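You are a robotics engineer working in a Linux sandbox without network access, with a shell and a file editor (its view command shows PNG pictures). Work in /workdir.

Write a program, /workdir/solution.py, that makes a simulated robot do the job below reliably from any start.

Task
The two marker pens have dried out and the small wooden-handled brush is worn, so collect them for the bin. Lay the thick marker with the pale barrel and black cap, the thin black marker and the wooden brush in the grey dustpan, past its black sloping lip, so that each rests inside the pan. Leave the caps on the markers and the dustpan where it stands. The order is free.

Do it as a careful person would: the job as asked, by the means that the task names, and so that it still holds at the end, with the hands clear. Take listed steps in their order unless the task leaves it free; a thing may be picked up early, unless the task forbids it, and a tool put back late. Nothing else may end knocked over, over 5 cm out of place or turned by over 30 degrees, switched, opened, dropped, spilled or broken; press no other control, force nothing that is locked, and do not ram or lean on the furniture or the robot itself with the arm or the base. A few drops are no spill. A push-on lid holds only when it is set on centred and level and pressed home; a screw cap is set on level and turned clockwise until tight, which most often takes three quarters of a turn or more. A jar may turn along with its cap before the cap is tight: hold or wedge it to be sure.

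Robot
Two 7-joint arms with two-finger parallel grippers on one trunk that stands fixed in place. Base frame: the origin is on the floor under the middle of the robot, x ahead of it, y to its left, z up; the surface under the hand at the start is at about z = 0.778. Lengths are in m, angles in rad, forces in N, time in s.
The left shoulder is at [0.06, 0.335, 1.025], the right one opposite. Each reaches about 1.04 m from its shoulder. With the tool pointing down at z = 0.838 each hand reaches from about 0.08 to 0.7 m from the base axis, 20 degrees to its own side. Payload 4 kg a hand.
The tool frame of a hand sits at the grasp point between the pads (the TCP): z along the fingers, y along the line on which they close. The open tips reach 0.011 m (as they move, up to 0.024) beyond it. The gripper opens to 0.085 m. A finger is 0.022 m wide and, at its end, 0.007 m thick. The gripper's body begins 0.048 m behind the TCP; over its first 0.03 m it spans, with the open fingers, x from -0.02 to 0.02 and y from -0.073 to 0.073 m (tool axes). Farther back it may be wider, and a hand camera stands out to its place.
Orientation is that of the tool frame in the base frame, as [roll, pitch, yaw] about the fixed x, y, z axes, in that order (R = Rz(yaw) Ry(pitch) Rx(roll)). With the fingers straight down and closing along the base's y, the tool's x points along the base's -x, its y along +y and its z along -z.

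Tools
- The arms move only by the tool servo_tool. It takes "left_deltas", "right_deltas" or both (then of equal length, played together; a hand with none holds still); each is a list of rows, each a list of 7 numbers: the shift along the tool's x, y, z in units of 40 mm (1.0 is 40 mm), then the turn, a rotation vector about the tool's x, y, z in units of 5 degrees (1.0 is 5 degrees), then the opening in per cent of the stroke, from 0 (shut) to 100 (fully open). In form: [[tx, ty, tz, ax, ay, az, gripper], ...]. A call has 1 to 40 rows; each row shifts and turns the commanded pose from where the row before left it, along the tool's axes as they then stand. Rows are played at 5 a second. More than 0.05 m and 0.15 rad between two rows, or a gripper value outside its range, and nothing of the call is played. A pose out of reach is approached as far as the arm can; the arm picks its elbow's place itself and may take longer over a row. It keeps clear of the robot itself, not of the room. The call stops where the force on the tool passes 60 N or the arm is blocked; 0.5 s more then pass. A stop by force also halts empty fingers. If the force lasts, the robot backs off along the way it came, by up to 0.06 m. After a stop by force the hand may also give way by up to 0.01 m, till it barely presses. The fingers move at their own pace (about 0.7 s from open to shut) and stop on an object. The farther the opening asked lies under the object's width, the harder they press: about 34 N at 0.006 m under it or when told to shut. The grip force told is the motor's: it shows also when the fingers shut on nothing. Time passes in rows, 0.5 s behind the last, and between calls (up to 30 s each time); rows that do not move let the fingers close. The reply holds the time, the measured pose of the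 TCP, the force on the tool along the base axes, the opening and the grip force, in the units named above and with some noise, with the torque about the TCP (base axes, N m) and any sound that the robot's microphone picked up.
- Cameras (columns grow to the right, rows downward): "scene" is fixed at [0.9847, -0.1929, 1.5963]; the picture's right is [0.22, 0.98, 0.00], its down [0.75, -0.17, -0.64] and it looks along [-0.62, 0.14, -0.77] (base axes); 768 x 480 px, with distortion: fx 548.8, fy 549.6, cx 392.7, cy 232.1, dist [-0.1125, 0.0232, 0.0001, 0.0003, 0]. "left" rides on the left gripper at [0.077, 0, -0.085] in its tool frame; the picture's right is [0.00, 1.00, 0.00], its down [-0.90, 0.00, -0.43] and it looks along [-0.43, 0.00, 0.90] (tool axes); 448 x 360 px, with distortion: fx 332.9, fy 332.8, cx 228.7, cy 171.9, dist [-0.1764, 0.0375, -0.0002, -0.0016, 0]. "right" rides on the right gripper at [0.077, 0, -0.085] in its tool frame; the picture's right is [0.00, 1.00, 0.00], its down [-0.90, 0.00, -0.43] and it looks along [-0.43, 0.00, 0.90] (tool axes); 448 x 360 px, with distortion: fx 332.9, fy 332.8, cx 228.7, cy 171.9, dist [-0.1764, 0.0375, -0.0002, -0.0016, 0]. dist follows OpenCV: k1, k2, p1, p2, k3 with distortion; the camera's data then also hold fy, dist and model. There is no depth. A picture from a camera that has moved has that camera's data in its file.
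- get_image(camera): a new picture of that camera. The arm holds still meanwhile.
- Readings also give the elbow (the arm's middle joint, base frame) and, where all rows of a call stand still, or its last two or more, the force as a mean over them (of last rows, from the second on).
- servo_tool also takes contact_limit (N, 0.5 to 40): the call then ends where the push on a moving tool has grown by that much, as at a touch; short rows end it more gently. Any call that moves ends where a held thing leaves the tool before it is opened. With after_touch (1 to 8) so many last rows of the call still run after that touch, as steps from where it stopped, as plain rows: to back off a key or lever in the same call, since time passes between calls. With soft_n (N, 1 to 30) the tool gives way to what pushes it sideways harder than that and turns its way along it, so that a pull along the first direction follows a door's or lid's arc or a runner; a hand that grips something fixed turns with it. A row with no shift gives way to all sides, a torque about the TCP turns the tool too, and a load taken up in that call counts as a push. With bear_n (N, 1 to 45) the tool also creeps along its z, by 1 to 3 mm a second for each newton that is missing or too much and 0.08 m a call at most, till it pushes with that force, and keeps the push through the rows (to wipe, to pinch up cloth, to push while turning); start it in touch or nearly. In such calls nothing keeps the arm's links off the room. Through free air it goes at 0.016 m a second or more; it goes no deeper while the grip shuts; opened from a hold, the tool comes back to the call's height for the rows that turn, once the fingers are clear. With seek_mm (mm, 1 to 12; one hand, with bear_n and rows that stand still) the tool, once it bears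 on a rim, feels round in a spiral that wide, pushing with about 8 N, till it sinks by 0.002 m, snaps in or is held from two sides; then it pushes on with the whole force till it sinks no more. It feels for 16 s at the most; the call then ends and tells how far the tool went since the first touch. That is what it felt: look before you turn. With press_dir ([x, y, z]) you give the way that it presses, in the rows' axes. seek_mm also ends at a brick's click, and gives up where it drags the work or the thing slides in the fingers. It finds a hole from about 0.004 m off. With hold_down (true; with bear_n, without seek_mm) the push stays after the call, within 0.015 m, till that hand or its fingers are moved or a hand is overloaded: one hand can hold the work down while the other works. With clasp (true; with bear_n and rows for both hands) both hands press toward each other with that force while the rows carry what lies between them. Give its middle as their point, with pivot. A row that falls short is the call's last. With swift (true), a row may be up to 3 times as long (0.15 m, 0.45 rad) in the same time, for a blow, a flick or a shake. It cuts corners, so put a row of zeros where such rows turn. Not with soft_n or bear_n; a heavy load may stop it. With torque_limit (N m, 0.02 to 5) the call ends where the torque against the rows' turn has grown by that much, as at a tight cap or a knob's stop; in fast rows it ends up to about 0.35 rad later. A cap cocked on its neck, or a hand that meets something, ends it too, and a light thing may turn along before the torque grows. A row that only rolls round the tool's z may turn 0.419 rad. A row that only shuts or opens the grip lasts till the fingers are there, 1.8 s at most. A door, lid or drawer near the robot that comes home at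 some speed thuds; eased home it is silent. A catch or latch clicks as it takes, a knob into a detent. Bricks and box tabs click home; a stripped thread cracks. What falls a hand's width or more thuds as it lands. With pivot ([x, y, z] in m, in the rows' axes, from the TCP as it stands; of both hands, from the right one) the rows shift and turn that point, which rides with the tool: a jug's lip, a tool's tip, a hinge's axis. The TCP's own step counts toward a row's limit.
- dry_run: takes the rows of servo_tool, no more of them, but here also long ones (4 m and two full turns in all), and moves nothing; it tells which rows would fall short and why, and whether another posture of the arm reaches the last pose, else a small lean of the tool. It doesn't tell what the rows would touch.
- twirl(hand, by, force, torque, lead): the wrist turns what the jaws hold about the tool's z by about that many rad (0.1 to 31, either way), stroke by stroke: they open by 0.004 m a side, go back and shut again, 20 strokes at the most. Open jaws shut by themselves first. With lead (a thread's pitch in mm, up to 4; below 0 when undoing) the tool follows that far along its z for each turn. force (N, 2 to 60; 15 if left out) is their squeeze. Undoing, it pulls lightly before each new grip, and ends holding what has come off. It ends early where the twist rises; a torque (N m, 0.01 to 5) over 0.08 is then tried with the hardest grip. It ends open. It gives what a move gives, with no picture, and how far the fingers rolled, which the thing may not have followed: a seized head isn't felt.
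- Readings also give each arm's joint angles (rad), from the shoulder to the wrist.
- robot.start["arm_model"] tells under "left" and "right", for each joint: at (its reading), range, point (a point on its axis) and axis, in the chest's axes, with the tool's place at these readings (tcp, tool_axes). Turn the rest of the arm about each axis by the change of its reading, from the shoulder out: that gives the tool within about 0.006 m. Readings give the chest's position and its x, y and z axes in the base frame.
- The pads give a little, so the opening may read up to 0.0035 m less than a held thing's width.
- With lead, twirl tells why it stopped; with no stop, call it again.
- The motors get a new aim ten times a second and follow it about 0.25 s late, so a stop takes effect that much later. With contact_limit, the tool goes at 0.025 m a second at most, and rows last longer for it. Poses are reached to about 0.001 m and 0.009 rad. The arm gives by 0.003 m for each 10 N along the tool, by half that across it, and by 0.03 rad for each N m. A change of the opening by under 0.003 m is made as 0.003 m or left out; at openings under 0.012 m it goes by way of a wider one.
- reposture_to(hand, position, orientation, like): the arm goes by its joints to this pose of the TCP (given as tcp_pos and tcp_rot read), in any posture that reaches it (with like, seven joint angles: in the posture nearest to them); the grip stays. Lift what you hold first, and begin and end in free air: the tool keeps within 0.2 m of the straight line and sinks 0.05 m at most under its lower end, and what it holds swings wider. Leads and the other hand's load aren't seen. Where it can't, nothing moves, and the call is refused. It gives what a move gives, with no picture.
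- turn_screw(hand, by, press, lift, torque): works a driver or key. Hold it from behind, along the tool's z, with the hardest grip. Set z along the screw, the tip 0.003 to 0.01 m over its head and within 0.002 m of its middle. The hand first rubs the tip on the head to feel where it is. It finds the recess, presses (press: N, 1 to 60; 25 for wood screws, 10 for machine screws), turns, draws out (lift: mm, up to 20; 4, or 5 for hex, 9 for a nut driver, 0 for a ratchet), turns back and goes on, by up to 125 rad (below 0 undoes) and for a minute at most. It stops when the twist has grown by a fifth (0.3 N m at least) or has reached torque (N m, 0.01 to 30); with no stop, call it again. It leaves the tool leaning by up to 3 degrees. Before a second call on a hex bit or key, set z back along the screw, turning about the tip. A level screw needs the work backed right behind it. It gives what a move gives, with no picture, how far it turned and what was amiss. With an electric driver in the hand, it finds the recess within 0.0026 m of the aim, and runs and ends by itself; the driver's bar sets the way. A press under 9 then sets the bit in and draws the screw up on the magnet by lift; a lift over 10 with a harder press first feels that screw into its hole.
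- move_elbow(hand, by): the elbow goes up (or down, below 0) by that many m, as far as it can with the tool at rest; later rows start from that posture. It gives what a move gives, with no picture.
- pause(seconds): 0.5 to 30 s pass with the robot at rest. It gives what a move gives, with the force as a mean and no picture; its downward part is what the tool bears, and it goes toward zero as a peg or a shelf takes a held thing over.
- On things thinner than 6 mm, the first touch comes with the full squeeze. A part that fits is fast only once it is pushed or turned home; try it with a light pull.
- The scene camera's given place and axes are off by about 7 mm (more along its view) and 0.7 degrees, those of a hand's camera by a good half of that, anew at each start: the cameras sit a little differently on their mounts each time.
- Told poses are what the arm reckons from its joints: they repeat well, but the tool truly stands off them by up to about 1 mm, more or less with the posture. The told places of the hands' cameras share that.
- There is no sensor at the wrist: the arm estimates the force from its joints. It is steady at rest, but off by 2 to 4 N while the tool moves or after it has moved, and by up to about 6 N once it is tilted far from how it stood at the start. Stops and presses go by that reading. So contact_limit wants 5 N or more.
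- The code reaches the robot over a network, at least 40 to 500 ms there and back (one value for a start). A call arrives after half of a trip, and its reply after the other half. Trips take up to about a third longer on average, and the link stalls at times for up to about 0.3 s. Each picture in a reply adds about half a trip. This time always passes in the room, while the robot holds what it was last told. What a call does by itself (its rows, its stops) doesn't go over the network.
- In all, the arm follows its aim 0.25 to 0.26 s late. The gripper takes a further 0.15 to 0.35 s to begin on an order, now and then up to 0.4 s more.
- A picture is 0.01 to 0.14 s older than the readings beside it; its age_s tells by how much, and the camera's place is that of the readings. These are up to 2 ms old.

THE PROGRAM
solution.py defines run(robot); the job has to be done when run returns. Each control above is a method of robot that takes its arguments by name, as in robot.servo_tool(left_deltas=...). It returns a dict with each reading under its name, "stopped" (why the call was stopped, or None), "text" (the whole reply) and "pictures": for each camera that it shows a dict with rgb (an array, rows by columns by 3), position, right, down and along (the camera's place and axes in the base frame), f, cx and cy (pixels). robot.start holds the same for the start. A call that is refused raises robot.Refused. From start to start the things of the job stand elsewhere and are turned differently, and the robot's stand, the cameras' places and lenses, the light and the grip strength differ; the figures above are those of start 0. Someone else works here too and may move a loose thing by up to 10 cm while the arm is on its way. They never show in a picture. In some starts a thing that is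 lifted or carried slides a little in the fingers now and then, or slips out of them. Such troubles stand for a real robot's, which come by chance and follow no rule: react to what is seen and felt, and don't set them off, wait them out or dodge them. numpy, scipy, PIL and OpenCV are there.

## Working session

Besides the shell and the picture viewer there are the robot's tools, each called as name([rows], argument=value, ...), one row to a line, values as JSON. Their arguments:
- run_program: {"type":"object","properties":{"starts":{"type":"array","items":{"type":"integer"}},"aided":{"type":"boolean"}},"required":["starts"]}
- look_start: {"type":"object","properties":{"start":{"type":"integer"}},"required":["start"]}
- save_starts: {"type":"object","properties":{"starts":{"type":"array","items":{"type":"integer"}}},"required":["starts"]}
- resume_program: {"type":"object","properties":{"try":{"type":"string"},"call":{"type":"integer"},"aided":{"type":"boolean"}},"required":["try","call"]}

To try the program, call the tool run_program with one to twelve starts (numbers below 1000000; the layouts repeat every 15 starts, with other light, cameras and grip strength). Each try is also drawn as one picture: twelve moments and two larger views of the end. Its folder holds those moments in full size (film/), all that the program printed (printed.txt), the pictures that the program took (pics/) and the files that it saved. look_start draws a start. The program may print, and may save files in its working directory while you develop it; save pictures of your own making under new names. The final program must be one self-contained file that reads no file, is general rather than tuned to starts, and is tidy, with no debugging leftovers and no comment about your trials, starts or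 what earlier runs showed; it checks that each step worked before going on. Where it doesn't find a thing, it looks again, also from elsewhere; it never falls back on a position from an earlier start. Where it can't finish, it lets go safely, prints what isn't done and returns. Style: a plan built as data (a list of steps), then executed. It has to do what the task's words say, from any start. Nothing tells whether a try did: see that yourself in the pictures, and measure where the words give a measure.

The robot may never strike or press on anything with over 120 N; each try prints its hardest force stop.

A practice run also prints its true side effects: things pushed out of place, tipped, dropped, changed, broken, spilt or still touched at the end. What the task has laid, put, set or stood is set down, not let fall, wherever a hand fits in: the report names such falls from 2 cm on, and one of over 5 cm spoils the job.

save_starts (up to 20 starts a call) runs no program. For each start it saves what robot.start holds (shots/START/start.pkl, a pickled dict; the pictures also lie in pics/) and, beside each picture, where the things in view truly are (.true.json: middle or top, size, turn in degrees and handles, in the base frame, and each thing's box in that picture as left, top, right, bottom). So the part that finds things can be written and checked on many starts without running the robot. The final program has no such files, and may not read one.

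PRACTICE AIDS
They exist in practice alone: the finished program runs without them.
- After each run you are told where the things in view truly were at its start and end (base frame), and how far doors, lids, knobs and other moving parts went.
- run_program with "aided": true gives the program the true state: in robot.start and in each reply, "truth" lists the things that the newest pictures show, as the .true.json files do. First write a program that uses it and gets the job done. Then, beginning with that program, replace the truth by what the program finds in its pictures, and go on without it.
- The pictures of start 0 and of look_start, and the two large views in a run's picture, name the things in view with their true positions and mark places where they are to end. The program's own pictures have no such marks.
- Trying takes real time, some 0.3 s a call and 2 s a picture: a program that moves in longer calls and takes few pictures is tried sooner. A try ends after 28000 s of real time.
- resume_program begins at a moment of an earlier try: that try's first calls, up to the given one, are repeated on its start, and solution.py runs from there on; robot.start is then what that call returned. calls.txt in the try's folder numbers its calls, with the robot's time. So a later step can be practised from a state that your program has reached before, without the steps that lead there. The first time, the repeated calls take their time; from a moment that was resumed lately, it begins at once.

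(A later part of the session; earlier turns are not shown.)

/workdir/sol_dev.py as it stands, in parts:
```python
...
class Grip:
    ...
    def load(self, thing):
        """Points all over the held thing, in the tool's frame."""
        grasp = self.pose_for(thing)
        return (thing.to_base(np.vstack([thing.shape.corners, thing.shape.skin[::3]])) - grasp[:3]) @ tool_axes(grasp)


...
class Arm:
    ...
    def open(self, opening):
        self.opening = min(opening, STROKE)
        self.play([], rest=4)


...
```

```bash
cd /workdir && cat src/d_planning.py src/e_arm.py
```

```text
# ---------------------------------------------------------------- choosing grips, places and ways

class Trouble(Exception):
    """A step that did not work, or cannot be made."""


# A tool's pose is x, y, z, roll, lean, yaw. With no roll and lean it points down; the lean tips
# the wrist toward the heading, away from the hand's camera.
SIDE = {"left": 1, "right": -1}
STRETCH, TWIST_LIMIT = UPPER_ARM + FOREARM - 0.012, 2.8
HOVER, CARRY, CRUISE = 0.05, 0.032, 0.13
PLAY, RELEASE = 0.012, 0.007  # how much wider than a thing the fingers open to take it, and to leave it
LANES = {THICK: -0.018, THIN: 0.013, BRUSH: 0.053}  # where the things are to lie across the pan


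def tool_axes(pose):
    return rotation(pose[3], 0, pose[5]) @ rotation(0, np.pi + pose[4], 0)


def raised(pose, height):
    return pose + [0, 0, height, 0, 0, 0]


def placed(points, pose):
    return points @ tool_axes(pose).T + pose[:3]


def steps_between(a, b, shift=0.02, turn=0.1):
    return int(np.ceil(max(np.linalg.norm((b - a)[:3]) / shift, np.linalg.norm((b - a)[3:]) / turn)))


def wrist(hand, pose):
    """Where the wrist is, seen from the shoulder."""
    return placed(-WRIST_LENGTH * UP, pose) - [0.06, SIDE[hand] * 0.335, 1.025]


def twist(hand, pose):
    """About where the last joint stands with the elbow up, but for whole turns."""
    x, y, _ = wrist(hand, pose)
    return np.pi - SIDE[hand] * (pose[5] - np.arctan2(y, x))


def wound(hand, pose, joint=0.0):
    """The same pose, its yaw counted so that the last joint comes out nearest to this angle."""
    turns = np.round((twist(hand, pose) - joint) / (2 * np.pi))
    return pose + [0, 0, 0, 0, 0, SIDE[hand] * 2 * np.pi * turns]


def strain(hand, pose):
    """A cost for coming near the arm's limits; infinite beyond them."""
    stretch, turn = np.linalg.norm(wrist(hand, pose)), abs(wrap(twist(hand, pose)))
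    if not 0.27 < stretch < STRETCH or turn > TWIST_LIMIT:
        return np.inf
    return np.interp(stretch, [0.27, 0.35, STRETCH - 0.03, STRETCH], [3, 0, 0, 1.5]) + 2 * max(0, turn - 2.4)


def hand_points(gap):
    """Points all over the fingers, and over the rest of the hand up to the wrist."""
    def surface(box, spacing):
        points = block(*(np.linspace(low, high, int((high - low) / spacing) + 2) for low, high in box))
        points = points[(points[:, :, None] == box).any(axis=(1, 2))]
        return np.vstack([points, points * [1, -1, 1]])

    boxes = hand_boxes(gap)
    neck = rod([(-z, 0.043 if z < 0.24 else 0.06) for z in np.arange(0.104, 0.36, 0.008)])[:, ::-1]
    return (np.vstack([surface(box, 0.006) for box in boxes[:2]]),
            np.vstack([surface(box, 0.011) for box in boxes[2:]] + [neck]))


class Room:
    """How high things stand over each spot of the table, and the same with ever wider margins round them."""
    CELL, LEVELS = 0.002, 16

    def __init__(self, world, without=None):
        self.size = np.ceil((AREA[1] - AREA[0]) / self.CELL).astype(int)
        skins = [np.zeros((0, 3))]
        for thing in world.others(without):
            skin = thing.shape.skin
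            skins.append(thing.to_base(skin[skin[:, 2] > 0.008] if thing.shape is PAN else skin))
        heights = np.maximum(cv2.morphologyEx(self.heights(np.vstack(skins)), cv2.MORPH_CLOSE, np.ones((3, 3))),
                             cv2.dilate(self.heights(world.clutter), np.ones((5, 5))))
        roofs = []
        for level in range(self.LEVELS):
            disc = np.hypot(*np.mgrid[-level:level + 1, -level:level + 1]) <= level + 0.3
            roofs.append(cv2.dilate(heights, disc.astype(np.uint8)) + 0.7 * level * self.CELL)
        self.roofs = [roof.ravel() for roof in roofs]

    def cells(self, points):
        indices = [((points[:, k] - AREA[0, k]) / self.CELL + 0.5).astype(int) for k in (0, 1)]
        return np.ravel_multi_index(indices, self.size, mode="clip")

    def heights(self, points):
        heights = np.zeros(self.size, np.float32)
        np.maximum.at(heights.reshape(-1), self.cells(points), points[:, 2])
        return heights

    def clearance(self, points, ample=0.03):
        """The widest margin that the points keep, up to an ample one; below zero if they meet something."""
        cells, heights = self.cells(points), points[:, 2]
        for level in range(round(ample / self.CELL), -1, -1):
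            under = self.roofs[level][cells] > heights
            if not under.any():
                return level * self.CELL
            cells, heights = cells[under], heights[under]
        return -self.CELL

    def lift(self, points, margin):
        """How much higher the points must be to keep this margin."""
        level = int(np.clip(margin / self.CELL + 0.01, 0, self.LEVELS - 1))
        return max(0.0, (self.roofs[level][self.cells(points)] - points[:, 2]).max())

    def squeeze(self, points, least, ample):
        """A cost for coming near things; infinite with less than the least clearance."""
        clearance = self.clearance(points, ample)
        return np.inf if clearance < least - 1e-6 else 12 * max(0.0, 1 - clearance / ample) ** 2


@dataclass(frozen=True)
class Grip:
    """How the hand stands to a thing that it holds."""
    along: float
    beside: float
    width: float
    flip: float
    lean: float
    roll: float

    def pose_for(self, thing):
        """The tool's pose for the thing lying there: the fingertips just clear what it lies on."""
        lean = self.lean + thing.pose[4] * np.cos(self.flip)
        pose = np.array([0, 0, 0, self.roll, lean, thing.pose[5] + self.flip])
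        tips = thing.to_base([self.along, 0, 0]) + self.beside * heading(thing.pose[5] + np.pi / 2)
        pose[:3] = tips - fingertip(self.width) * tool_axes(pose)[:, 2]
        underside = tips[2] - thing.shape.rest_height(thing.pose[3])
        return raised(pose, underside + thing.shape.spare - lowest(pose, self.width))

    def carried(self, thing, pose):
        """Where the thing is when the tool has taken it to this pose."""
        grasp = self.pose_for(thing)
        turn = tool_axes(pose) @ tool_axes(grasp).T
        return thing_at(thing.shape, pose[:3] + turn @ (thing.position - grasp[:3]), turn @ thing.axes)

    def load(self, thing):
        """Points all over the held thing, in the tool's frame."""
        grasp = self.pose_for(thing)
        return (thing.to_base(np.vstack([thing.shape.corners, thing.shape.skin[::3]])) - grasp[:3]) @ tool_axes(grasp)


def lowest(pose, gap):
    """The height of the fingers' lowest corner."""
    return pose[2] - abs(tool_axes(pose)[2]) @ [0.011, gap / 2 + 0.007, fingertip(gap)]


def grips_on(thing, room):
    """The grips with room for the hand, each with its cost, the best first."""
    skin = thing.shape.skin @ rotation(thing.pose[3], 0, 0).T
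    found = []
    for rank, along in enumerate(thing.shape.grips):
        across = skin[abs(skin[:, 0] - along) < 0.011, 1]
        width, beside = np.ptp(across), (across.min() + across.max()) / 2
        fingers, body = hand_points(width + PLAY)
        for flip, lean, roll in np.radians(block((0, 180), range(-24, 31, 6), (-8, -4, 0, 4, 8))):
            grip = Grip(along, beside, width, flip, lean, roll)
            pose = grip.pose_for(thing)
            cost = 0.3 * rank + (8 if lean > 0 else 16) * lean ** 2 + 150 * roll ** 2
            cost += room.squeeze(placed(body, pose), 0.004, 0.02)
            if cost < np.inf:
                found.append((cost + room.squeeze(placed(fingers, pose), -1, 0.006), grip))
    return sorted(found, key=lambda pair: pair[0])


def places_in_pan(thing, world):
    """Where the thing could lie on the pan's floor, with costs: best in its own lane."""
    pan, shape, roll = world.things[PAN], thing.shape, thing.pose[3]
    found = []
    for yaw in np.radians(range(0, 360, 15)):
        corners = shape.corners @ rotation(roll, 0, yaw).T
        low, high = corners.min(axis=0), corners.max(axis=0)
        for x, y in itertools.product(np.arange(-0.033, 0.07, 0.002), np.arange(-0.075, 0.08, 0.015)):
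            if -0.064 < x + low[0] and x + high[0] < PAN_LIP - 0.011 and max(-y - low[1], y + high[1]) < 0.098:
                position = pan.to_base([x, y, PAN_FLOOR - low[2]])
                cost = 400 * (abs(x - LANES[shape]) + 0.04 * abs(np.cos(yaw))) + 30 * abs(y)
                found.append((cost, Thing(shape, np.r_[position, roll, 0, pan.pose[5] + yaw])))
    return sorted(found, key=lambda pair: pair[0])


def places_on_table(thing, world):
    """Bare spots of the table that both hands reach, with costs."""
    shape, roll = thing.shape, thing.pose[3]
    found = []
    for x, y, yaw in block(np.arange(0.34, 0.61, 0.02), np.arange(-0.2, 0.21, 0.02), np.radians(range(0, 360, 30))):
        place = Thing(shape, np.array([x, y, world.table + shape.rest_height(roll), roll, 0, yaw]))
        axis = place.to_base(block(np.linspace(-0.08, 0.08, 9), [0], [0]))
        bare = pick(world.bare, (axis[:, :2] - AREA[0]) / world.CELL).min()
        stretch = np.hypot(x - 0.06, abs(y) + 0.335)
        if bare > 0.02 and stretch < 0.68 and all(world.floor_under(point) == world.table for point in axis):
            found.append((100 * max(0, 0.08 - bare) + 50 * max(0, stretch - 0.62), place))
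    return sorted(found, key=lambda pair: pair[0])


def best_place(hand, grip, thing, places, room, bound=np.inf):
    """The cheapest of these places that the hand can lay the thing on: (cost, place or None)."""
    needs = ((hand_points(grip.width)[0], 0, 0.004), (grip.load(thing), 0.004, 0.012),
             (hand_points(grip.width + RELEASE)[1], 0.004, 0.008))
    start = wound(hand, grip.pose_for(thing))
    best = None
    for cost, place in places:
        if cost >= bound:
            break
        pose = wound(hand, grip.pose_for(place))
        cost += strain(hand, raised(pose, 0.07)) + 0.3 * abs(pose[5] - start[5])
        for points, least, ample in needs:
            if cost < bound:
                cost += room.squeeze(placed(points, pose), least, ample)
        if cost < bound:
            bound, best = cost, place
    return bound, best


@dataclass
class Move:
    """Which hand takes a thing and how, and whether into the pan or to where the other hand can take it."""
    hand: str
    grip: Grip
    thing: Thing
    places: callable


def choose_move(thing, world, hands=tuple(SIDE)):
    room = Room(world, thing.shape)
    grips = grips_on(thing, room)
    bound, best = np.inf, None
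    for places, detour in ((places_in_pan, 0), (places_on_table, 30)):
        listed = places(thing, world) if detour < bound else []
        for hand in hands:
            options = [(cost + strain(hand, raised(grip.pose_for(thing), HOVER)), grip) for cost, grip in grips]
            if places is places_on_table and hand != ("left" if thing.position[1] > 0 else "right"):
                continue
            for cost, grip in sorted(options, key=lambda pair: pair[0])[:12]:
                cost += detour + (1.5 if hand == "right" else 0)
                if cost < bound:
                    more, place = best_place(hand, grip, thing, listed, room, bound - cost)
                    if place:
                        bound, best = cost + more, Move(hand, grip, thing, places)
    if best is None:
        raise Trouble(f"no clear way to take the {thing.shape.name}")
    return best


def find_way(hand, start, goal, points, room, margin, height=0.0):
    """Poses from start to goal, by two turning points, as short and as low as the margin round these points allows."""
    goal = wound(hand, goal)
    ends = [(end, room.clearance(placed(points, end))) for end in (start, goal)]

    def turning_points(end, distances):
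        shifts = [np.zeros(3)] + [d * heading(a) for d in distances for a in np.radians(range(0, 360, 45))]
        return [raised(end + np.r_[shift, 0, 0, 0], max(0, height - end[2])) for shift in shifts]

    def leg(a, b):
        poses, cost = np.linspace(a, b, steps_between(a, b) + 1), 0.0
        for pose in poses:
            kept = min([margin] + [clearance + 0.25 * np.linalg.norm((pose - end) * [1, 1, 1, 0.1, 0.1, 0.1])
                                   for end, clearance in ends])
            lift = room.lift(placed(points, pose), kept) if kept >= 0 else 0
            pose[2] += lift
            stretch = np.linalg.norm(wrist(hand, pose))
            cost += np.interp(lift, [0, 0.01, 0.02, 0.3], [0, 0.3, 3, 20])
            cost += 5000 * max(0, stretch - STRETCH, 0.26 - stretch)
        return cost, poses

    routes = [(start, first, second, goal) for first in turning_points(start, (0.05, 0.11))
              for second in turning_points(goal, (0.07, 0.14, 0.21))]
    lengths = [sum(steps_between(a, b) for a, b in zip(route, route[1:])) for route in routes]
    bound, best, known = np.inf, None, {}
    for cost, route in sorted(zip(lengths, routes), key=lambda pair: pair[0]):
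        legs = []
        for a, b in zip(route, route[1:]):
            if cost < bound:
                key = a.tobytes() + b.tobytes()
                known[key] = known.get(key) or leg(a, b)
                cost += known[key][0]
                legs.append(known[key][1])
        if cost < bound:
            bound, best = cost, np.vstack([legs[0], legs[1][1:], legs[2][1:]])
    apart = abs(np.subtract.outer(*[np.arange(len(best))] * 2))
    best[:, 2] = (best[:, 2] - 0.025 * np.maximum(apart - 1, 0)).max(axis=1)
    return [*best, goal]


# ---------------------------------------------------------------- moving

class Arm:
    """One arm; the readings of both are shared and kept up to date."""

    def __init__(self, robot, hand, readings):
        self.robot, self.hand, self.readings = robot, hand, readings
        self.opening = STROKE

    @property
    def gap(self):
        return self.readings[self.hand + "_grip_width"]

    @property
    def holding(self):
        return self.opening == 0 and self.gap > 0.004

    @property
    def pose(self):
        axes = rotation(*self.readings[self.hand + "_tcp_rot"]) @ rotation(0, np.pi, 0)
        yaw, roll, lean = Rotation.from_matrix(axes).as_euler("ZXY")
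        pose = np.r_[self.readings[self.hand + "_tcp_pos"], roll, lean, yaw]
        return wound(self.hand, pose, self.readings[self.hand + "_joint angles"][6])

    def play(self, way, step=0.03, rest=1, **limits):
        """Move through these poses in rows of at most this step; returns why the arm stopped, if it did."""
        rows, last = [], self.pose
        for pose in way:
            between = np.linspace(last, pose, steps_between(last, pose, step, 0.11) + 1)
            for a, b in zip(between, between[1:]):
                turn = Rotation.from_matrix(tool_axes(a).T @ tool_axes(b)).as_rotvec(degrees=True)
                rows.append([*(b - a)[:3] @ tool_axes(a) / 0.04, *turn / 5])
            last = pose
        rows = [[*map(float, row), float(100 * (self.opening / STROKE))] for row in rows + [[0] * 6] * rest]
        for first in range(0, len(rows), 40):
            reply = self.robot.servo_tool(**{self.hand + "_deltas": rows[first:first + 40]}, **limits)
            self.readings.update(reply)
            if reply["stopped"]:
                return reply["stopped"]
        return None

    def follow(self, way, step=0.03):
        """Move through free air, and make sure that the tool got there."""
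        for poses in (way, way[-1:]):
            stopped = self.play(poses, step)
            if stopped:
                raise Trouble(stopped)
            if steps_between(self.pose, way[-1], 0.003, 0.03) <= 1:
                return
        raise Trouble(f"the {self.hand} arm fell short")

    def rise(self, height, step=0.01):
        self.follow([raised(self.pose, height)], step)

    def feel_down(self, pose):
        """Creep toward this pose; returns whether something stopped the tool."""
        return bool(self.play([pose], step=0.0015, rest=0, contact_limit=6))

    def open(self, opening):
        self.opening = min(opening, STROKE)
        self.play([], rest=4)
```

```bash
cd /workdir && cat src/f_job.py dbg.py
```

```text
# ---------------------------------------------------------------- the job

def lookout(x, y, z, lean, yaw):
    return np.array([x, y, z, 0, np.radians(lean), np.radians(yaw)])


# Poses from which the hands' cameras cover the table, a second set of them, and the hands' places of rest.
LOOKOUTS = [("left", lookout(0.47, 0.3, 1.16, -4, 25)), ("right", lookout(0.4, -0.22, 1.14, 12, -10)),
            ("left", lookout(0.44, 0.12, 1.12, 8, 5)), ("left", lookout(0.59, 0.13, 1.09, 0, 80))]
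OTHER_LOOKOUTS = [("left", lookout(0.55, 0.3, 1.12, 15, 180)), ("left", lookout(0.5, 0.0, 1.1, 15, 240)),
                  ("right", lookout(0.56, -0.2, 1.1, 10, -80)), ("right", lookout(0.42, -0.42, 1.14, 15, -170))]
HOME = dict(LOOKOUTS[:2])
PARKED = {"left": lookout(0.27, 0.6, 1.15, 0, 110), "right": lookout(0.27, -0.6, 1.15, 0, -110)}


class Job:
    """The steps of the plan. Each checks its own outcome and raises Trouble if it is not as it should be."""

    def __init__(self, robot):
        self.robot, self.readings = robot, dict(robot.start)
        self.arms = {hand: Arm(robot, hand, self.readings) for hand in SIDE}
        self.arm = self.arms["left"]
        self.world = World()
        self.move = self.place = None
        self.seen = {}
        self.done = set()

    # -------- looking

    def picture(self, camera):
        picture = self.robot.get_image(camera=camera)["pictures"][camera]
        return self.world.view(camera, picture, dict(self.readings))

    def look(self, camera):
        """Check the things against a new picture; returns whether all are still where they were."""
        held = self.move.grip.carried(self.move.thing, self.arm.pose) if self.arm.holding else None
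        before = self.world.others(held and held.shape)
        self.seen = self.world.follow(self.picture(camera), held)
        return all(self.world.things[thing.shape].offset_from(thing) < 0.008 for thing in before)

    def found(self, shape):
        if shape not in self.world.things:
            raise Trouble(f"the {shape.name} is nowhere to be seen")
        return self.world.things[shape]

    def in_sight(self, shape):
        """Where the last picture by itself puts a thing."""
        if not self.seen.get(shape):
            raise Trouble(f"the {shape.name} is not seen where it was")
        return self.seen[shape].thing

    # -------- getting about

    def way_to(self, goal):
        arm, move = self.arm, self.move
        points = np.vstack(hand_points(arm.gap))
        if arm.holding:
            points = np.vstack([points, move.grip.load(move.thing)])
            return find_way(arm.hand, arm.pose, goal, points, Room(self.world, move.thing.shape), 0.018)
        return find_way(arm.hand, arm.pose, goal, points, Room(self.world), 0.03, self.world.table + CRUISE)

    def go_watching(self, goal):
        """Go there leg by leg with a look after each; returns False as soon as something has been moved."""
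        way = self.way_to(goal)
        for leg in np.array_split(way, -(-len(way) // 16)):
            self.arm.follow(leg)
            if not self.look("scene"):
                return False
            if PAN in self.seen and self.arm.holding and self.move.places is places_in_pan:
                self.in_sight(PAN)
        return self.look(self.arm.hand)

    def use(self, hand, room=np.inf):
        """Work with this hand from now on; the other gets out of the way unless it leaves this much room."""
        self.arm = self.arms["left" if hand == "right" else "right"]
        pose, parked = self.arm.pose, PARKED[self.arm.hand]
        if SIDE[self.arm.hand] * pose[1] < room and np.linalg.norm((pose - parked)[:3]) > 0.02:
            self.arm.follow(self.way_to(parked))
        self.arm = self.arms[hand]

    # -------- the steps

    def survey(self):
        """Look over the whole table, and from other places too if something is missing."""
        views = []
        for lookouts in (LOOKOUTS, OTHER_LOOKOUTS):
            for count, (hand, pose) in enumerate(lookouts):
                self.use(hand, room=0.33 - SIDE[hand] * pose[1])
                self.arm.follow(self.way_to(pose))
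                if self.arm.opening < STROKE:
                    self.arm.open(STROKE)
                views += [self.picture(camera) for camera in ([hand, "scene"] if count == 1 else [hand])]
            self.world.survey(views)
            if all(shape in self.world.things for shape in (PAN, *TALL, *WANTED)):
                break
        self.found(PAN)
        self.done = {shape for shape in WANTED if self.world.in_pan(shape)}

    def reach(self, shape):
        """Bring a hand over the thing, following it if it is moved meanwhile."""
        for _ in range(5):
            self.move = move = choose_move(self.found(shape), self.world)
            self.use(move.hand)
            opening = move.grip.width + PLAY
            if opening > self.arm.gap + 0.005 and self.arm.pose[2] < self.world.table + CRUISE:
                self.arm.follow(self.way_to(HOME[move.hand]))
            self.arm.open(opening)
            if self.go_watching(raised(move.grip.pose_for(move.thing), HOVER)):
                return
        raise Trouble(f"things round the {shape.name} keep moving")

    def grip(self, shape):
        """Line up on the thing by the hand's camera, feel for what it lies on, and shut the fingers."""
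        arm, world, grip = self.arm, self.world, self.move.grip
        arm.follow([raised(wound(arm.hand, grip.pose_for(self.in_sight(shape))), shape.hover)], step=0.012)
        if not self.look(arm.hand):
            raise Trouble(f"something near the {shape.name} has been moved")
        self.move.thing = thing = self.in_sight(shape)
        pose = wound(arm.hand, grip.pose_for(thing))
        arm.follow([raised(pose, shape.hover - 0.003)], step=0.005)
        tips = placed(fingertip(arm.gap) * UP, pose)
        touched = arm.feel_down(raised(pose, -0.008 - shape.spare))
        if touched:
            above = lowest(arm.pose, arm.gap) - world.floor_under(tips)
            if above > 0.007:
                raise Trouble(f"the fingers met something {1000 * above:.0f} mm over the {shape.name}'s floor")
            world.table_prior = (world.table + above, 0.0007)
            arm.rise(fingertip(grip.width) - fingertip(arm.gap) + shape.spare)
        arm.open(0)
        if not arm.holding or abs(arm.gap - grip.width) > 0.005:
            arm.open(grip.width + PLAY)
            raise Trouble(f"the fingers did not shut on the {shape.name} as they should")

    def lift(self, shape):
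        self.arm.rise(CARRY, step=0.006)
        self.check_hold(shape)

    def check_hold(self, shape):
        if not self.arm.holding:
            raise Trouble(f"the {shape.name} has slipped out")

    def carry(self, shape):
        """Bring the thing over a free place, choosing again if something is moved meanwhile."""
        move, world = self.move, self.world
        for _ in range(5):
            _, self.place = best_place(move.hand, move.grip, move.thing, move.places(move.thing, world),
                                       Room(world, shape))
            if self.place is None:
                raise Trouble(f"no free place for the {shape.name} is in reach")
            arrived = self.go_watching(raised(move.grip.pose_for(self.place), CARRY))
            self.check_hold(shape)
            if arrived:
                return
        raise Trouble("things round the place keep moving")

    def set_down(self, shape):
        """Lower the thing until it bears, and let go."""
        pose = wound(self.arm.hand, self.move.grip.pose_for(self.place))
        touched = self.arm.feel_down(raised(pose, -0.008))
        self.check_hold(shape)
        if not touched or self.arm.pose[2] - pose[2] > 0.018:
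            raise Trouble(f"the {shape.name} did not come to rest where it should")
        self.let_go()
        self.world.put(self.place)

    def let_go(self):
        self.arm.open(max(self.arm.gap, self.move.grip.width) + RELEASE)
        self.arm.rise(0.065)

    def confirm(self, shape):
        """See that the thing has stayed where it was laid."""
        self.look(self.arm.hand)
        self.in_sight(shape)
        if self.move.places is places_in_pan and not self.world.in_pan(shape):
            raise Trouble(f"the {shape.name} does not lie inside the pan")

    def inspect(self):
        """Take the hand away, and see from above what lies in the pan."""
        self.arm.follow(self.way_to(HOME[self.arm.hand]))
        self.look("scene")
        seen = set(filter(self.seen.get, self.seen))
        self.use("right", room=0.2)
        pose = HOME["right"].copy()
        pose[:3] = self.found(PAN).position + [0, 0, 0.25]
        self.arm.follow(self.way_to(pose + [0, 0, 0, 0, 0, -0.5]))
        self.look("right")
        seen |= set(filter(self.seen.get, self.seen))
        self.done = {shape for shape in WANTED if shape in seen and self.world.in_pan(shape)}
        for shape in (PAN, *WANTED):
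            if shape not in seen and (shape is PAN or self.world.in_pan(shape)):
                raise Trouble(f"the {shape.name} is not seen where it was")

    def free_hand(self):
        """Put down whatever is held, on a bare spot if there is one, and draw back."""
        arm = self.arm
        if arm.holding:
            self.move.places = places_on_table
            try:
                self.carry(self.move.thing.shape)
            except Trouble as trouble:
                print("Putting it down on the spot:", trouble)
        if arm.holding:
            arm.feel_down(raised(arm.pose, self.world.table - arm.pose[2]))
            self.let_go()
        arm.follow(self.way_to(HOME[arm.hand]))


def make_plan(shapes, afresh):
    """The steps that bring these things into the pan, each as a method of Job and its arguments."""
    plan = [(Job.free_hand,), (Job.survey,)] if afresh else []
    for shape in shapes:
        plan += [(step, shape) for step in (Job.reach, Job.grip, Job.lift, Job.carry, Job.set_down, Job.confirm)]
    return plan + [(Job.inspect,)]


def run(robot):
    job, order, afresh = Job(robot), list(WANTED), True
    for _ in range(4):
        plan, afresh = make_plan(order, afresh), False
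        for step, *shapes in plan:
            if job.done.intersection(shapes):
                continue
            try:
                step(job, *shapes)
            except (Trouble, robot.Refused) as trouble:
                print(f"{step.__name__}: {trouble}")
                afresh = True
                break
        if not afresh and job.done == set(WANTED):
            print("Both markers and the brush lie in the dustpan.")
            return
    job.free_hand()
    print("Not in the dustpan:", ", ".join(shape.name for shape in WANTED if shape not in job.done))


# ======== debugging wrapper
import pickle as _pk, time as _tm, traceback as _tb
_NAMES={'thick marker':'thick marker','thin marker':'thin marker','suede brush':'brush','mobile phone':'phone','earbud case':'earbud case','drinking bottle':'bottle','vacuum flask':'flask'}
def _truth_of(things,T):
    for t in things:
        if 'top' in t and t['name']=='dustpan': T['dustpan']=np.r_[t['top'][:2],t['top'][2]-.005,np.radians(t['yaw'])]
        n=_NAMES.get(t['name'])
        if not n: continue
        c=np.array(t['centre']); y=np.radians(t.get('yaw') or 0); pitch=np.radians(t.get('tilt') or 0)
        if 'marker' in n:
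            cap=[u for u in things if u['name']==n+' cap']
            if not cap: continue
            d=np.array(cap[0]['centre'])-c; y0=np.arctan2(d[1],d[0]); y=min((y+np.pi/2,y-np.pi/2),key=lambda a:-np.cos(a-y0))
            if np.cos(y-y0)<.9995: y=y0
            c=c+.005*np.array([np.cos(y),np.sin(y),0]); pitch=-np.arcsin(d[2]/np.linalg.norm(d))
        if n in('phone','earbud case'): y+=np.pi/2
        if n in('phone','earbud case','bottle','flask'): c[2]=t['foot_top_z'][0]
        T[n]=np.r_[c,y,pitch]
    return T
class _Spy:
    def __init__(s,r): s.r=r; s.start=r.start; s.Refused=r.Refused; s.log=[('start',{},r.start)]; s.f=open('ev.txt','w'); s.T={}; s.looks=[]; s.job=None; s.t=0; s.tr(r.start)
    def p(s,*a): print('%6.1f'%s.t,*a,file=s.f,flush=True)
    def tr(s,r):
        old=dict(s.T); _truth_of(r.get('truth',[]),s.T); j=s.job
        for n,v in s.T.items():
            if j and j.arm.opening==0 and j.move.thing.shape.name==n:
                h=j.arm.hand
                if h+'_tcp_pos' in r and v is not old.get(n): s.p('      held',np.round(1000*(v[:3]-r[h+'_tcp_pos'])@rotation(*r[h+'_tcp_rot'])),'pitch %.0f'%np.degrees(v[4]),'height %.0f'%(1000*(v[2]-s.T['dustpan'][2])))
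            elif n in old and np.linalg.norm((v-old[n])[:3])>.003: s.p('   MOVED',n,np.round(old[n],3),np.round(v,3))
    def __getattr__(s,name):
        def f(**k):
            r=getattr(s.r,name)(**k); s.log.append((name,k,r)); s.t=r.get('time_s',s.t)
            if name!='get_image':
                h=k.get('hand') or ('left' if 'left_deltas' in k else 'right')
                s.p('    ',name[:5],h[0],len(k.get(h+'_deltas',[])),r[h+'_tcp_pos'],'F',r[h+'_force'],'g',r[h+'_grip_width'],r[h+'_grasp_force'],'q',np.round(r[h+'_joint angles'],1).tolist(),(r['stopped'] or '')[:100],[(q,r[q]) for q in r if q not in s.start and 'allow' not in q and 'mean' not in q and 'stopped' not in q] or '')
            s.tr(r); return r
        return f
_run=run
def run(robot):
    np.set_printoptions(precision=3,suppress=True,linewidth=200)
    spy=_Spy(robot); undo=[]
    def hook(o,n,f):
        g=getattr(o,n); undo.append((o,n,g))
        def w(*a,**k): return f(g,*a,**k)
        w.__name__=n; setattr(o,n,w)
    def err(t):
        v=spy.T.get(t.shape.name)
        return '' if v is None else '/e%.1f'%(1000*t.offset_from(Thing(t.shape,np.r_[v[:3],0,0,v[3]])))
    def step(g,j,*a):
        spy.job=j; spy.p(g.__name__.upper(),*[x.name for x in a],'call',len(spy.log))
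        try: r=g(j,*a)
        except Exception as e: spy.p('  TROUBLE',g.__name__,e); raise
        if g.__name__=='survey': spy.p('  found',*['%s%s'%(t.shape.name[:5],err(t) or np.round(t.pose[[0,1,5]],3)) for t in j.world.things.values()],'table %.4f'%j.world.table,spy.T.get('dustpan',[0,0,''])[2])
        if g.__name__=='reach': m=j.move; spy.p('  move',m.hand,m.places.__name__,'along',m.grip.along,'w %.4f'%m.grip.width,np.degrees([m.grip.flip,m.grip.lean,m.grip.roll]),'clear',[Room(j.world,m.thing.shape).clearance(placed(p,m.grip.pose_for(m.thing)))*1000 for p in hand_points(m.grip.width+PLAY)])
        if g.__name__=='grip': spy.p('  table',j.world.table_prior)
        if g.__name__=='confirm': P=j.world.things[PAN]; t=j.world.things[a[0]]; spy.p('  lies',P.to_own(t.position),np.degrees(wrap(t.pose[5]-P.pose[5])).round())
        return r
    for n in 'survey reach grip lift carry set_down confirm inspect free_hand'.split(): hook(Job,n,step)
    def follow(g,w,view,held):
        spy.looks.append((len(spy.log)-1,view.camera,view.readings,w.table,{c:m.copy() for c,m in w.mounts.items()},{q.name:t.pose.copy() for q,t in w.things.items()},held and (held.shape.name,held.pose),dict(spy.T)))
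        old=dict(w.things); t0=_tm.process_time(); r=g(w,view,held)
        spy.p('   look',view.camera,'#%d'%(len(spy.log)-1),*['%s %.2f/%.1f%s%s'%(q.name[:5],s.score,s.edges.visible,err(s.thing),' NEW%.0f'%(1000*w.things[q].offset_from(old[q])) if w.things[q] is not old[q] and not (held and held.shape is q) else '') if s else 'LOST:'+q.name[:5] for q,s in r.items()],'cpu %.1f'%(_tm.process_time()-t0)); return r
    hook(World,'follow',follow)
    try: _run(spy)
    except Exception: _tb.print_exc(); spy.p(_tb.format_exc())
    finally:
        spy.p('END cpu %.0f'%_tm.process_time())
        for o,n,g in undo: setattr(o,n,g)
        _pk.dump(spy.looks,open('looks.pkl','wb'))
        if not hasattr(type(robot),'replaying'): _pk.dump(spy.log,open('log.pkl','wb'))
```

```bash
cd /workdir && cat t7.py sv.py lk.py replay.py ev.sh sm.sh mp.py ed.py dev.py; ls runs; du -sh runs; ls shots | head -30; df -h /workdir
```

```text
from sv import *
from multiprocessing import Pool
def ratio(s):
    v,t=s.view,s.thing; out=[]
    for xs in (np.arange(-.047,.015,.002),np.arange(.025,.065,.002)):
        p=v.project(t.to_base(S.block(xs,(-.004,-.002,0,.002,.004) if t.shape is S.THICK else (-.002,0,.002),(0,)))); p=p[S.pick(v.clear,p)>0]
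        if len(p)<10: return 0
        out.append(S.pick(v.colour[...,0],p))
    return np.percentile(out[0],70)/np.median(out[1])
def one(a):
    cv2.setNumThreads(1)
    run,k=a; g=list(surveys(run))[k]; W,V,T=do(g); rows=[]
    O=[t for t in W.things.values() if not t.shape.stripe]
    for q,o in ((S.THICK,S.THIN),(S.THIN,S.THICK)):
        tt,ot=true_thing(q,T),true_thing(o,T)
        for vi,v in enumerate(V):
            for gi,gs in enumerate([tt]+list(S.guesses(v,q,W.table,O))):
                s=S.sight(v,gs,O,S.UNSURE)
                if s.score==0 or s.edges.visible<.5: continue
                st=S.stripe_match(s); d=lambda t:np.linalg.norm((s.thing.position-t.position)[:2])
                lab='T' if gi==0 else 't' if s.thing.offset_from(tt)<.02 else 'flip' if d(tt)<.03 else 'other' if d(ot)<.03 else 'false'
                rows.append((run,k,vi,q.name,lab,s.score/st,st,s.edges.explained,ratio(s),s.edges.visible,patch(v,s.thing)))
    return rows
if __name__=='__main__':
    J=[(r[5:],k) for r in sorted(glob.glob('runs/00[89]*')) for k in range(min(3,len(list(surveys(r[5:])))))]
    R=sum(Pool(2).map(one,J,1),[]); pickle.dump(R,open('feat.pkl','wb')); np.set_printoptions(precision=2,suppress=True,linewidth=200)
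    for q in ('thick marker','thin marker'):
        for lab in ('T','t','flip','other','false'):
            X=np.array([r[5:9] for r in R if r[3]==q and r[4]==lab and (r[5]>.55 or lab=='T')]); print(q,lab,len(X),*np.percentile(X,[0,5,50,95,100],axis=0).T)
        print('unguessed',[(r[0][-3:],r[1],r[2],round(r[9],1).item()) for r in R if r[3]==q and r[4]=='T' and not any(x[:4]==r[:4] and x[4]=='t' for x in R)])
from dev import *; import sol_dev as S, sys, glob, time
ns={'np':np}; src=open('dbg.py').read(); exec(src[:src.index('class _Spy')],ns)
BY={q.name:q for q in S.SHAPES}
def pictures(run):
    """(index, camera, picture, readings, truth, is_survey)"""
    L=pickle.load(open(f'runs/{run}/log.pkl','rb')); lk={l[0] for l in pickle.load(open(f'runs/{run}/looks.pkl','rb'))}; rd=dict(L[0][2]); T={}; out=[]
    for i,(n,k,r) in enumerate(L):
        ns['_truth_of'](r.get('truth',[]),T)
        if n=='get_image': out.append((i,k['camera'],r['pictures'][k['camera']],dict(rd),dict(T),i not in lk))
        else: rd.update(r)
    return out
def surveys(run):
    g=[]
    for p in pictures(run):
        if p[5]:
            g.append(p)
            if len(g)==5: yield g
        else: g=[]
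def true_thing(q,T): v=T[q.name]; return S.Thing(q,np.r_[v[:3],0,0,v[3]])
def do(g):
    W=S.World(); V=[W.view(*p[1:4]) for p in g]; W.survey(V); return W,V,g[-1][4]
def patch(V,t,h=.025,l=.1,res=.0008):
    x,y=np.meshgrid(np.arange(-l,l,res),np.arange(-h,h,res)); P=V.project(t.to_base(np.stack([x,y,0*x],-1))).astype('f4')
    im=np.clip(V.colour@np.linalg.inv(S.OPPONENT).T*220,0,255)[:,:,::-1]*np.where(V.clear[...,None],1,[.3,.3,1])
    return cv2.remap(im.astype('u1'),P[...,0],P[...,1],cv2.INTER_LINEAR)
if __name__=='__main__':
    rows=[]
    for a in sys.argv[1:]:
        run,k=a.split(':'); W,V,T=do(list(surveys(run))[int(k)])
        for q in (S.THICK,S.THIN):
            tt=true_thing(q,T); f=W.things.get(q)
            if f and f.offset_from(tt)<.01: continue
            for tag,t in (('true',tt),('found',f)):
                if not t: continue
                row=[]
                for v in V:
                    s=S.sight(v,t,[o for o in W.others(q) if not o.shape.stripe],S.UNSURE); im=patch(v,s.thing); cv2.putText(im,'%s %s %s %.2f v%.1f st%.2f'%(a[-5:],q.name[:5],tag,s.score,s.edges.visible,S.stripe_match(s) if s.score else 0),(0,10),0,.35,(0,0,255)); row.append(im)
                rows.append(np.hstack(row))
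    cv2.imwrite('v/a.png',np.vstack(rows))
from dev import *; import sol_dev as S, sys
BY={q.name:q for q in S.SHAPES}
def looks(run):
    L=pickle.load(open(f'runs/{run}/log.pkl','rb'))
    for i,cam,rd,table,mounts,poses,held,T in pickle.load(open(f'runs/{run}/looks.pkl','rb')):
        def make(i=i,cam=cam,rd=rd,table=table,mounts=mounts,poses=poses,held=held):
            W=S.World(); W.table=table; W.mounts=mounts; W.things={BY[n]:S.Thing(BY[n],p.copy()) for n,p in poses.items()}
            h=held and S.Thing(BY[held[0]],held[1])
            if h: W.things[h.shape]=h
            return W,W.view(cam,L[i][2]['pictures'][cam],rd),h
        yield i,cam,T,make
if __name__=='__main__':
    ims=[]
    for a in sys.argv[1:]:
        run,ks=a.split(':'); ks=list(map(int,ks.split(',')))
        for i,cam,T,make in looks(run):
            if i in ks:
                W,V,h=make(); ss=[S.sight(V,t,W.others(q),S.LYING,(7,4,2.5)) for q,t in W.things.items()]
                print(run,i,[(s.thing.shape.name[:5],round(float(s.score),2),round(float(s.edges.visible),1),round(float(S.stripe_match(s)),2),round(1000*float(s.thing.offset_from(W.things[s.thing.shape])))) for s in ss if s.edges.visible>.2])
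                im=show(V,ss,488/V.frame.shape[1]*1.3); ims.append(np.pad(im,((0,530-im.shape[0]),(0,640-im.shape[1]),(0,0))))
    while len(ims)%2: ims.append(ims[0]*0)
    cv2.imwrite('v/a.png',np.vstack([np.hstack(ims[i:i+2]) for i in range(0,len(ims),2)]))
import sys,os,pickle; sys.path.insert(0,'/workdir'); import solution
class R:
    replaying=True
    class Refused(Exception): pass
    def __init__(s): s.L=pickle.load(open('log.pkl','rb')); s.start=s.L[0][2]; s.i=0
    def __getattr__(s,n):
        def f(**k):
            s.i+=1; assert s.L[s.i][0]==n,(s.i,n); return s.L[s.i][2]
        return f
for d in sys.argv[1:]: os.chdir('/workdir/runs/'+d); solution.run(R())
sed -e 's/\[("[a-z]* joints allow[^)]*)\]//' -e 's/ F \[[^]]*\]//' runs/$1/ev.txt
for r in "$@"; do echo == $r; sh ev.sh $r | grep "found\| move \|MOVED\|TROUBLE\|NEW[0-9][0-9]\|Error" | sed -e 's/ cpu.*//' -e 's/\(dustp\|bottl\|flask\|phone\|earbu\) [0-9.]*\/[0-9.]*\/e[0-9]\.[0-9] \([^N]\)/\2/g' -e 's/\(dustp\|bottl\|flask\|phone\|earbu\) [0-9.]*\/[0-9.]*\/e[0-9]\.[0-9] \([^N]\)/\2/g' | cut -c1-170; done
from dev import *; import sys
L=pickle.load(open(f'runs/{sys.argv[1]}/log.pkl','rb')); ims=[]
for k in map(int,sys.argv[2:]):
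    p=list(L[k][2]['pictures'].values())[0]['rgb'][:,:,::-1]
    if p.shape[1]>448: p=np.pad(cv2.resize(p,(448,280),interpolation=cv2.INTER_AREA),((40,40),(0,0),(0,0)))
    p=p.copy(); cv2.putText(p,str(k),(5,20),0,.7,(0,0,255),2); ims.append(p)
while len(ims)%3: ims.append(ims[0]*0)
cv2.imwrite('v/a.png',np.vstack([np.hstack(ims[i:i+3]) for i in range(0,len(ims),3)]))
def sub(f,*pairs):
    s=open(f).read()
    for a,b in zip(pairs[::2],pairs[1::2]):
        assert a in s,(f,a)
        s=s.replace(a,b)
    open(f,'w').write(s)
import pickle,numpy as np,cv2,json
from scipy.spatial.transform import Rotation as Rot
def proj(p,X):
    X=np.asarray(X,float)-p['position']; z=X@p['along']; x=X@p['right']/z; y=X@p['down']/z
    k1,k2,p1,p2,k3=p['dist']; r=x*x+y*y; k=1+r*(k1+r*(k2+r*k3))
    return np.stack([p['f']*(x*k+2*p1*x*y+p2*(r+2*x*x))+p['cx'],p['fy']*(y*k+p1*(r+2*y*y)+2*p2*x*y)+p['cy']],-1)
def ortho(p,o,a,b,ra,rb,res,grid=.02,gamma=1):
    A,B=np.meshgrid(np.arange(*ra,res),np.arange(*rb,res))
    uv=proj(p,o+A[...,None]*a+B[...,None]*b).astype('f4')
    im=cv2.remap(p['rgb'][:,:,::-1].copy(),uv[...,0],uv[...,1],cv2.INTER_CUBIC)
    im=(255*(im/255)**gamma).astype('u1')
    if grid:
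        ov=im.copy()
        for v in np.arange(np.ceil(ra[0]/grid),ra[1]/grid):
            x=int(round((v*grid-ra[0])/res)); cv2.line(ov,(x,0),(x,9999),(0,255,0),1); cv2.putText(im,str(int(round(v*grid*1000))),(x,10),0,.35,(0,0,255))
        for v in np.arange(np.ceil(rb[0]/grid),rb[1]/grid):
            x=int(round((v*grid-rb[0])/res)); cv2.line(ov,(0,x),(9999,x),(0,255,0),1); cv2.putText(im,str(int(round(v*grid*1000))),(0,x),0,.35,(0,0,255))
        im=cv2.addWeighted(im,.8,ov,.2,0)
    return im
def down(yaw): return Rot.from_euler('z',yaw).as_matrix()@np.diag([-1.,1,-1])
def load(s): return pickle.load(open(f'shots/{s}/start.pkl','rb'))
NAMES={'thick marker':'thick marker','thin marker':'thin marker','suede brush':'brush','mobile phone':'phone','earbud case':'earbud case','drinking bottle':'bottle','vacuum flask':'flask'}
def truth_of(things,T=None):
    T={} if T is None else T
    for t in things:
        if 'top' in t and t['name']=='dustpan': T['dustpan']=np.r_[t['top'][:2],t['top'][2]-.005,np.radians(t['yaw'])]
        n=NAMES.get(t['name'])
        if not n: continue
        c=np.array(t['centre']); y=np.radians(t['yaw'])
        if 'marker' in n:
            cap=[u for u in things if u['name']==n+' cap']
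            if not cap: continue
            d=np.array(cap[0]['centre'])-c; y0=np.arctan2(d[1],d[0]); y=min((y+np.pi/2,y-np.pi/2),key=lambda a:-np.cos(a-y0))
            if np.cos(y-y0)<.995: y=y0
            c=c+.005*np.array([np.cos(y),np.sin(y),0])
        if n in('phone','earbud case'): y+=np.pi/2
        if n in('phone','earbud case','bottle','flask'): c[2]=t['foot_top_z'][0]
        T[n]=np.r_[c,y]
    return T
def show(view,sightings,scale=2):
    import sol_dev as S
    im=np.clip(view.colour@np.linalg.inv(S.OPPONENT).T*220,0,255)[:,:,::-1]*(.6+.4*view.clear[...,None])
    im=cv2.resize(im.astype('u1'),None,fx=scale,fy=scale,interpolation=cv2.INTER_CUBIC)
    for s in sightings:
        if s.match is None: continue
        for p,m in zip(view.project(s.thing.to_base(s.edges.points)),s.match):
            cv2.circle(im,tuple(int(round(v)) for v in (p+.5)*scale-.5),1 if scale>1 else 0,(0,int(255*m),int(255*(1-m))),-1)
    return im
002_start9
003_start9
004_start1
004_start10
004_start13
004_start14
004_start2
004_start3
004_start4
004_start5
004_start6
004_start8
005_start13
006_start0
006_start1
006_start2
007_start0
007_start1
008_start0
008_start1
008_start8
009_start102
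009_start103
009_start104
009_start107
009_start108
009_start109
009_start110
009_start111
010_start109
1.2G	runs
0
1
10
11
12
13
14
15
16
17
18
19
2
3
4
5
6
7
8
9
Filesystem      Size  Used Avail Use% Mounted on
/dev/vda        252G  2.8G   79G   4% /
```

View /workdir/start0/pics/000_scene.png

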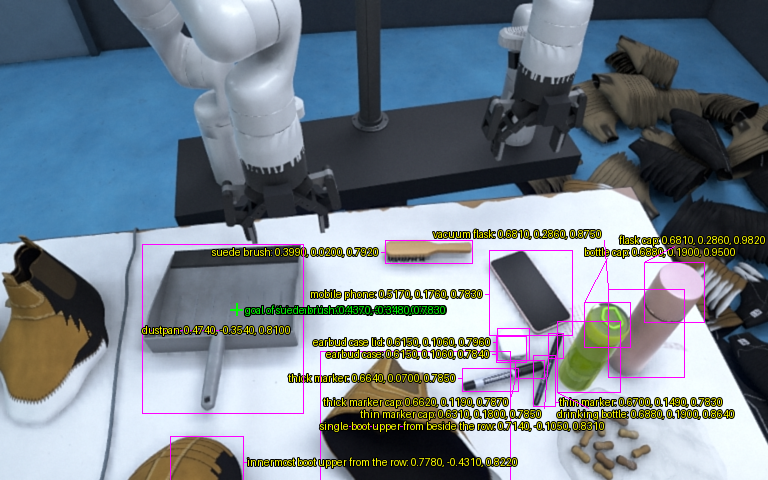

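```bash
cd /workdir && cat > t8.py <<'E'
import pickle,numpy as np,cv2
R=pickle.load(open('feat.pkl','rb'))
def sc(r): return r[5]*r[6]
rows=[]
def show(rs):
    ims=[]
    for r in rs:
        im=r[10].copy(); cv2.putText(im,'%s%d%d %s %s e%.2f s%.2f x%.2f r%.1f'%(r[0][-3:],r[1],r[2],r[3][3],r[4],*r[5:9]),(0,10),0,.35,(0,0,255)); ims.append(im)
    while len(ims)%5: ims.append(ims[0]*0)
    for i in range(0,len(ims),5): rows.append(np.hstack(ims[i:i+5]))
    rows.append(rows[-1][:4]*0)
for q in ('thick marker','thin marker'):
    show(sorted([r for r in R if r[3]==q and r[4]=='T'],key=sc)[:10])
    show(sorted([r for r in R if r[3]==q and r[4]=='other'],key=lambda r:-sc(r))[:15])
    show(sorted([r for r in R if r[3]==q and r[4]=='false'],key=lambda r:-sc(r))[:10])
cv2.imwrite('v/a.png',np.vstack(rows))
E
python3 t8.py
```

```text
(no output)
```

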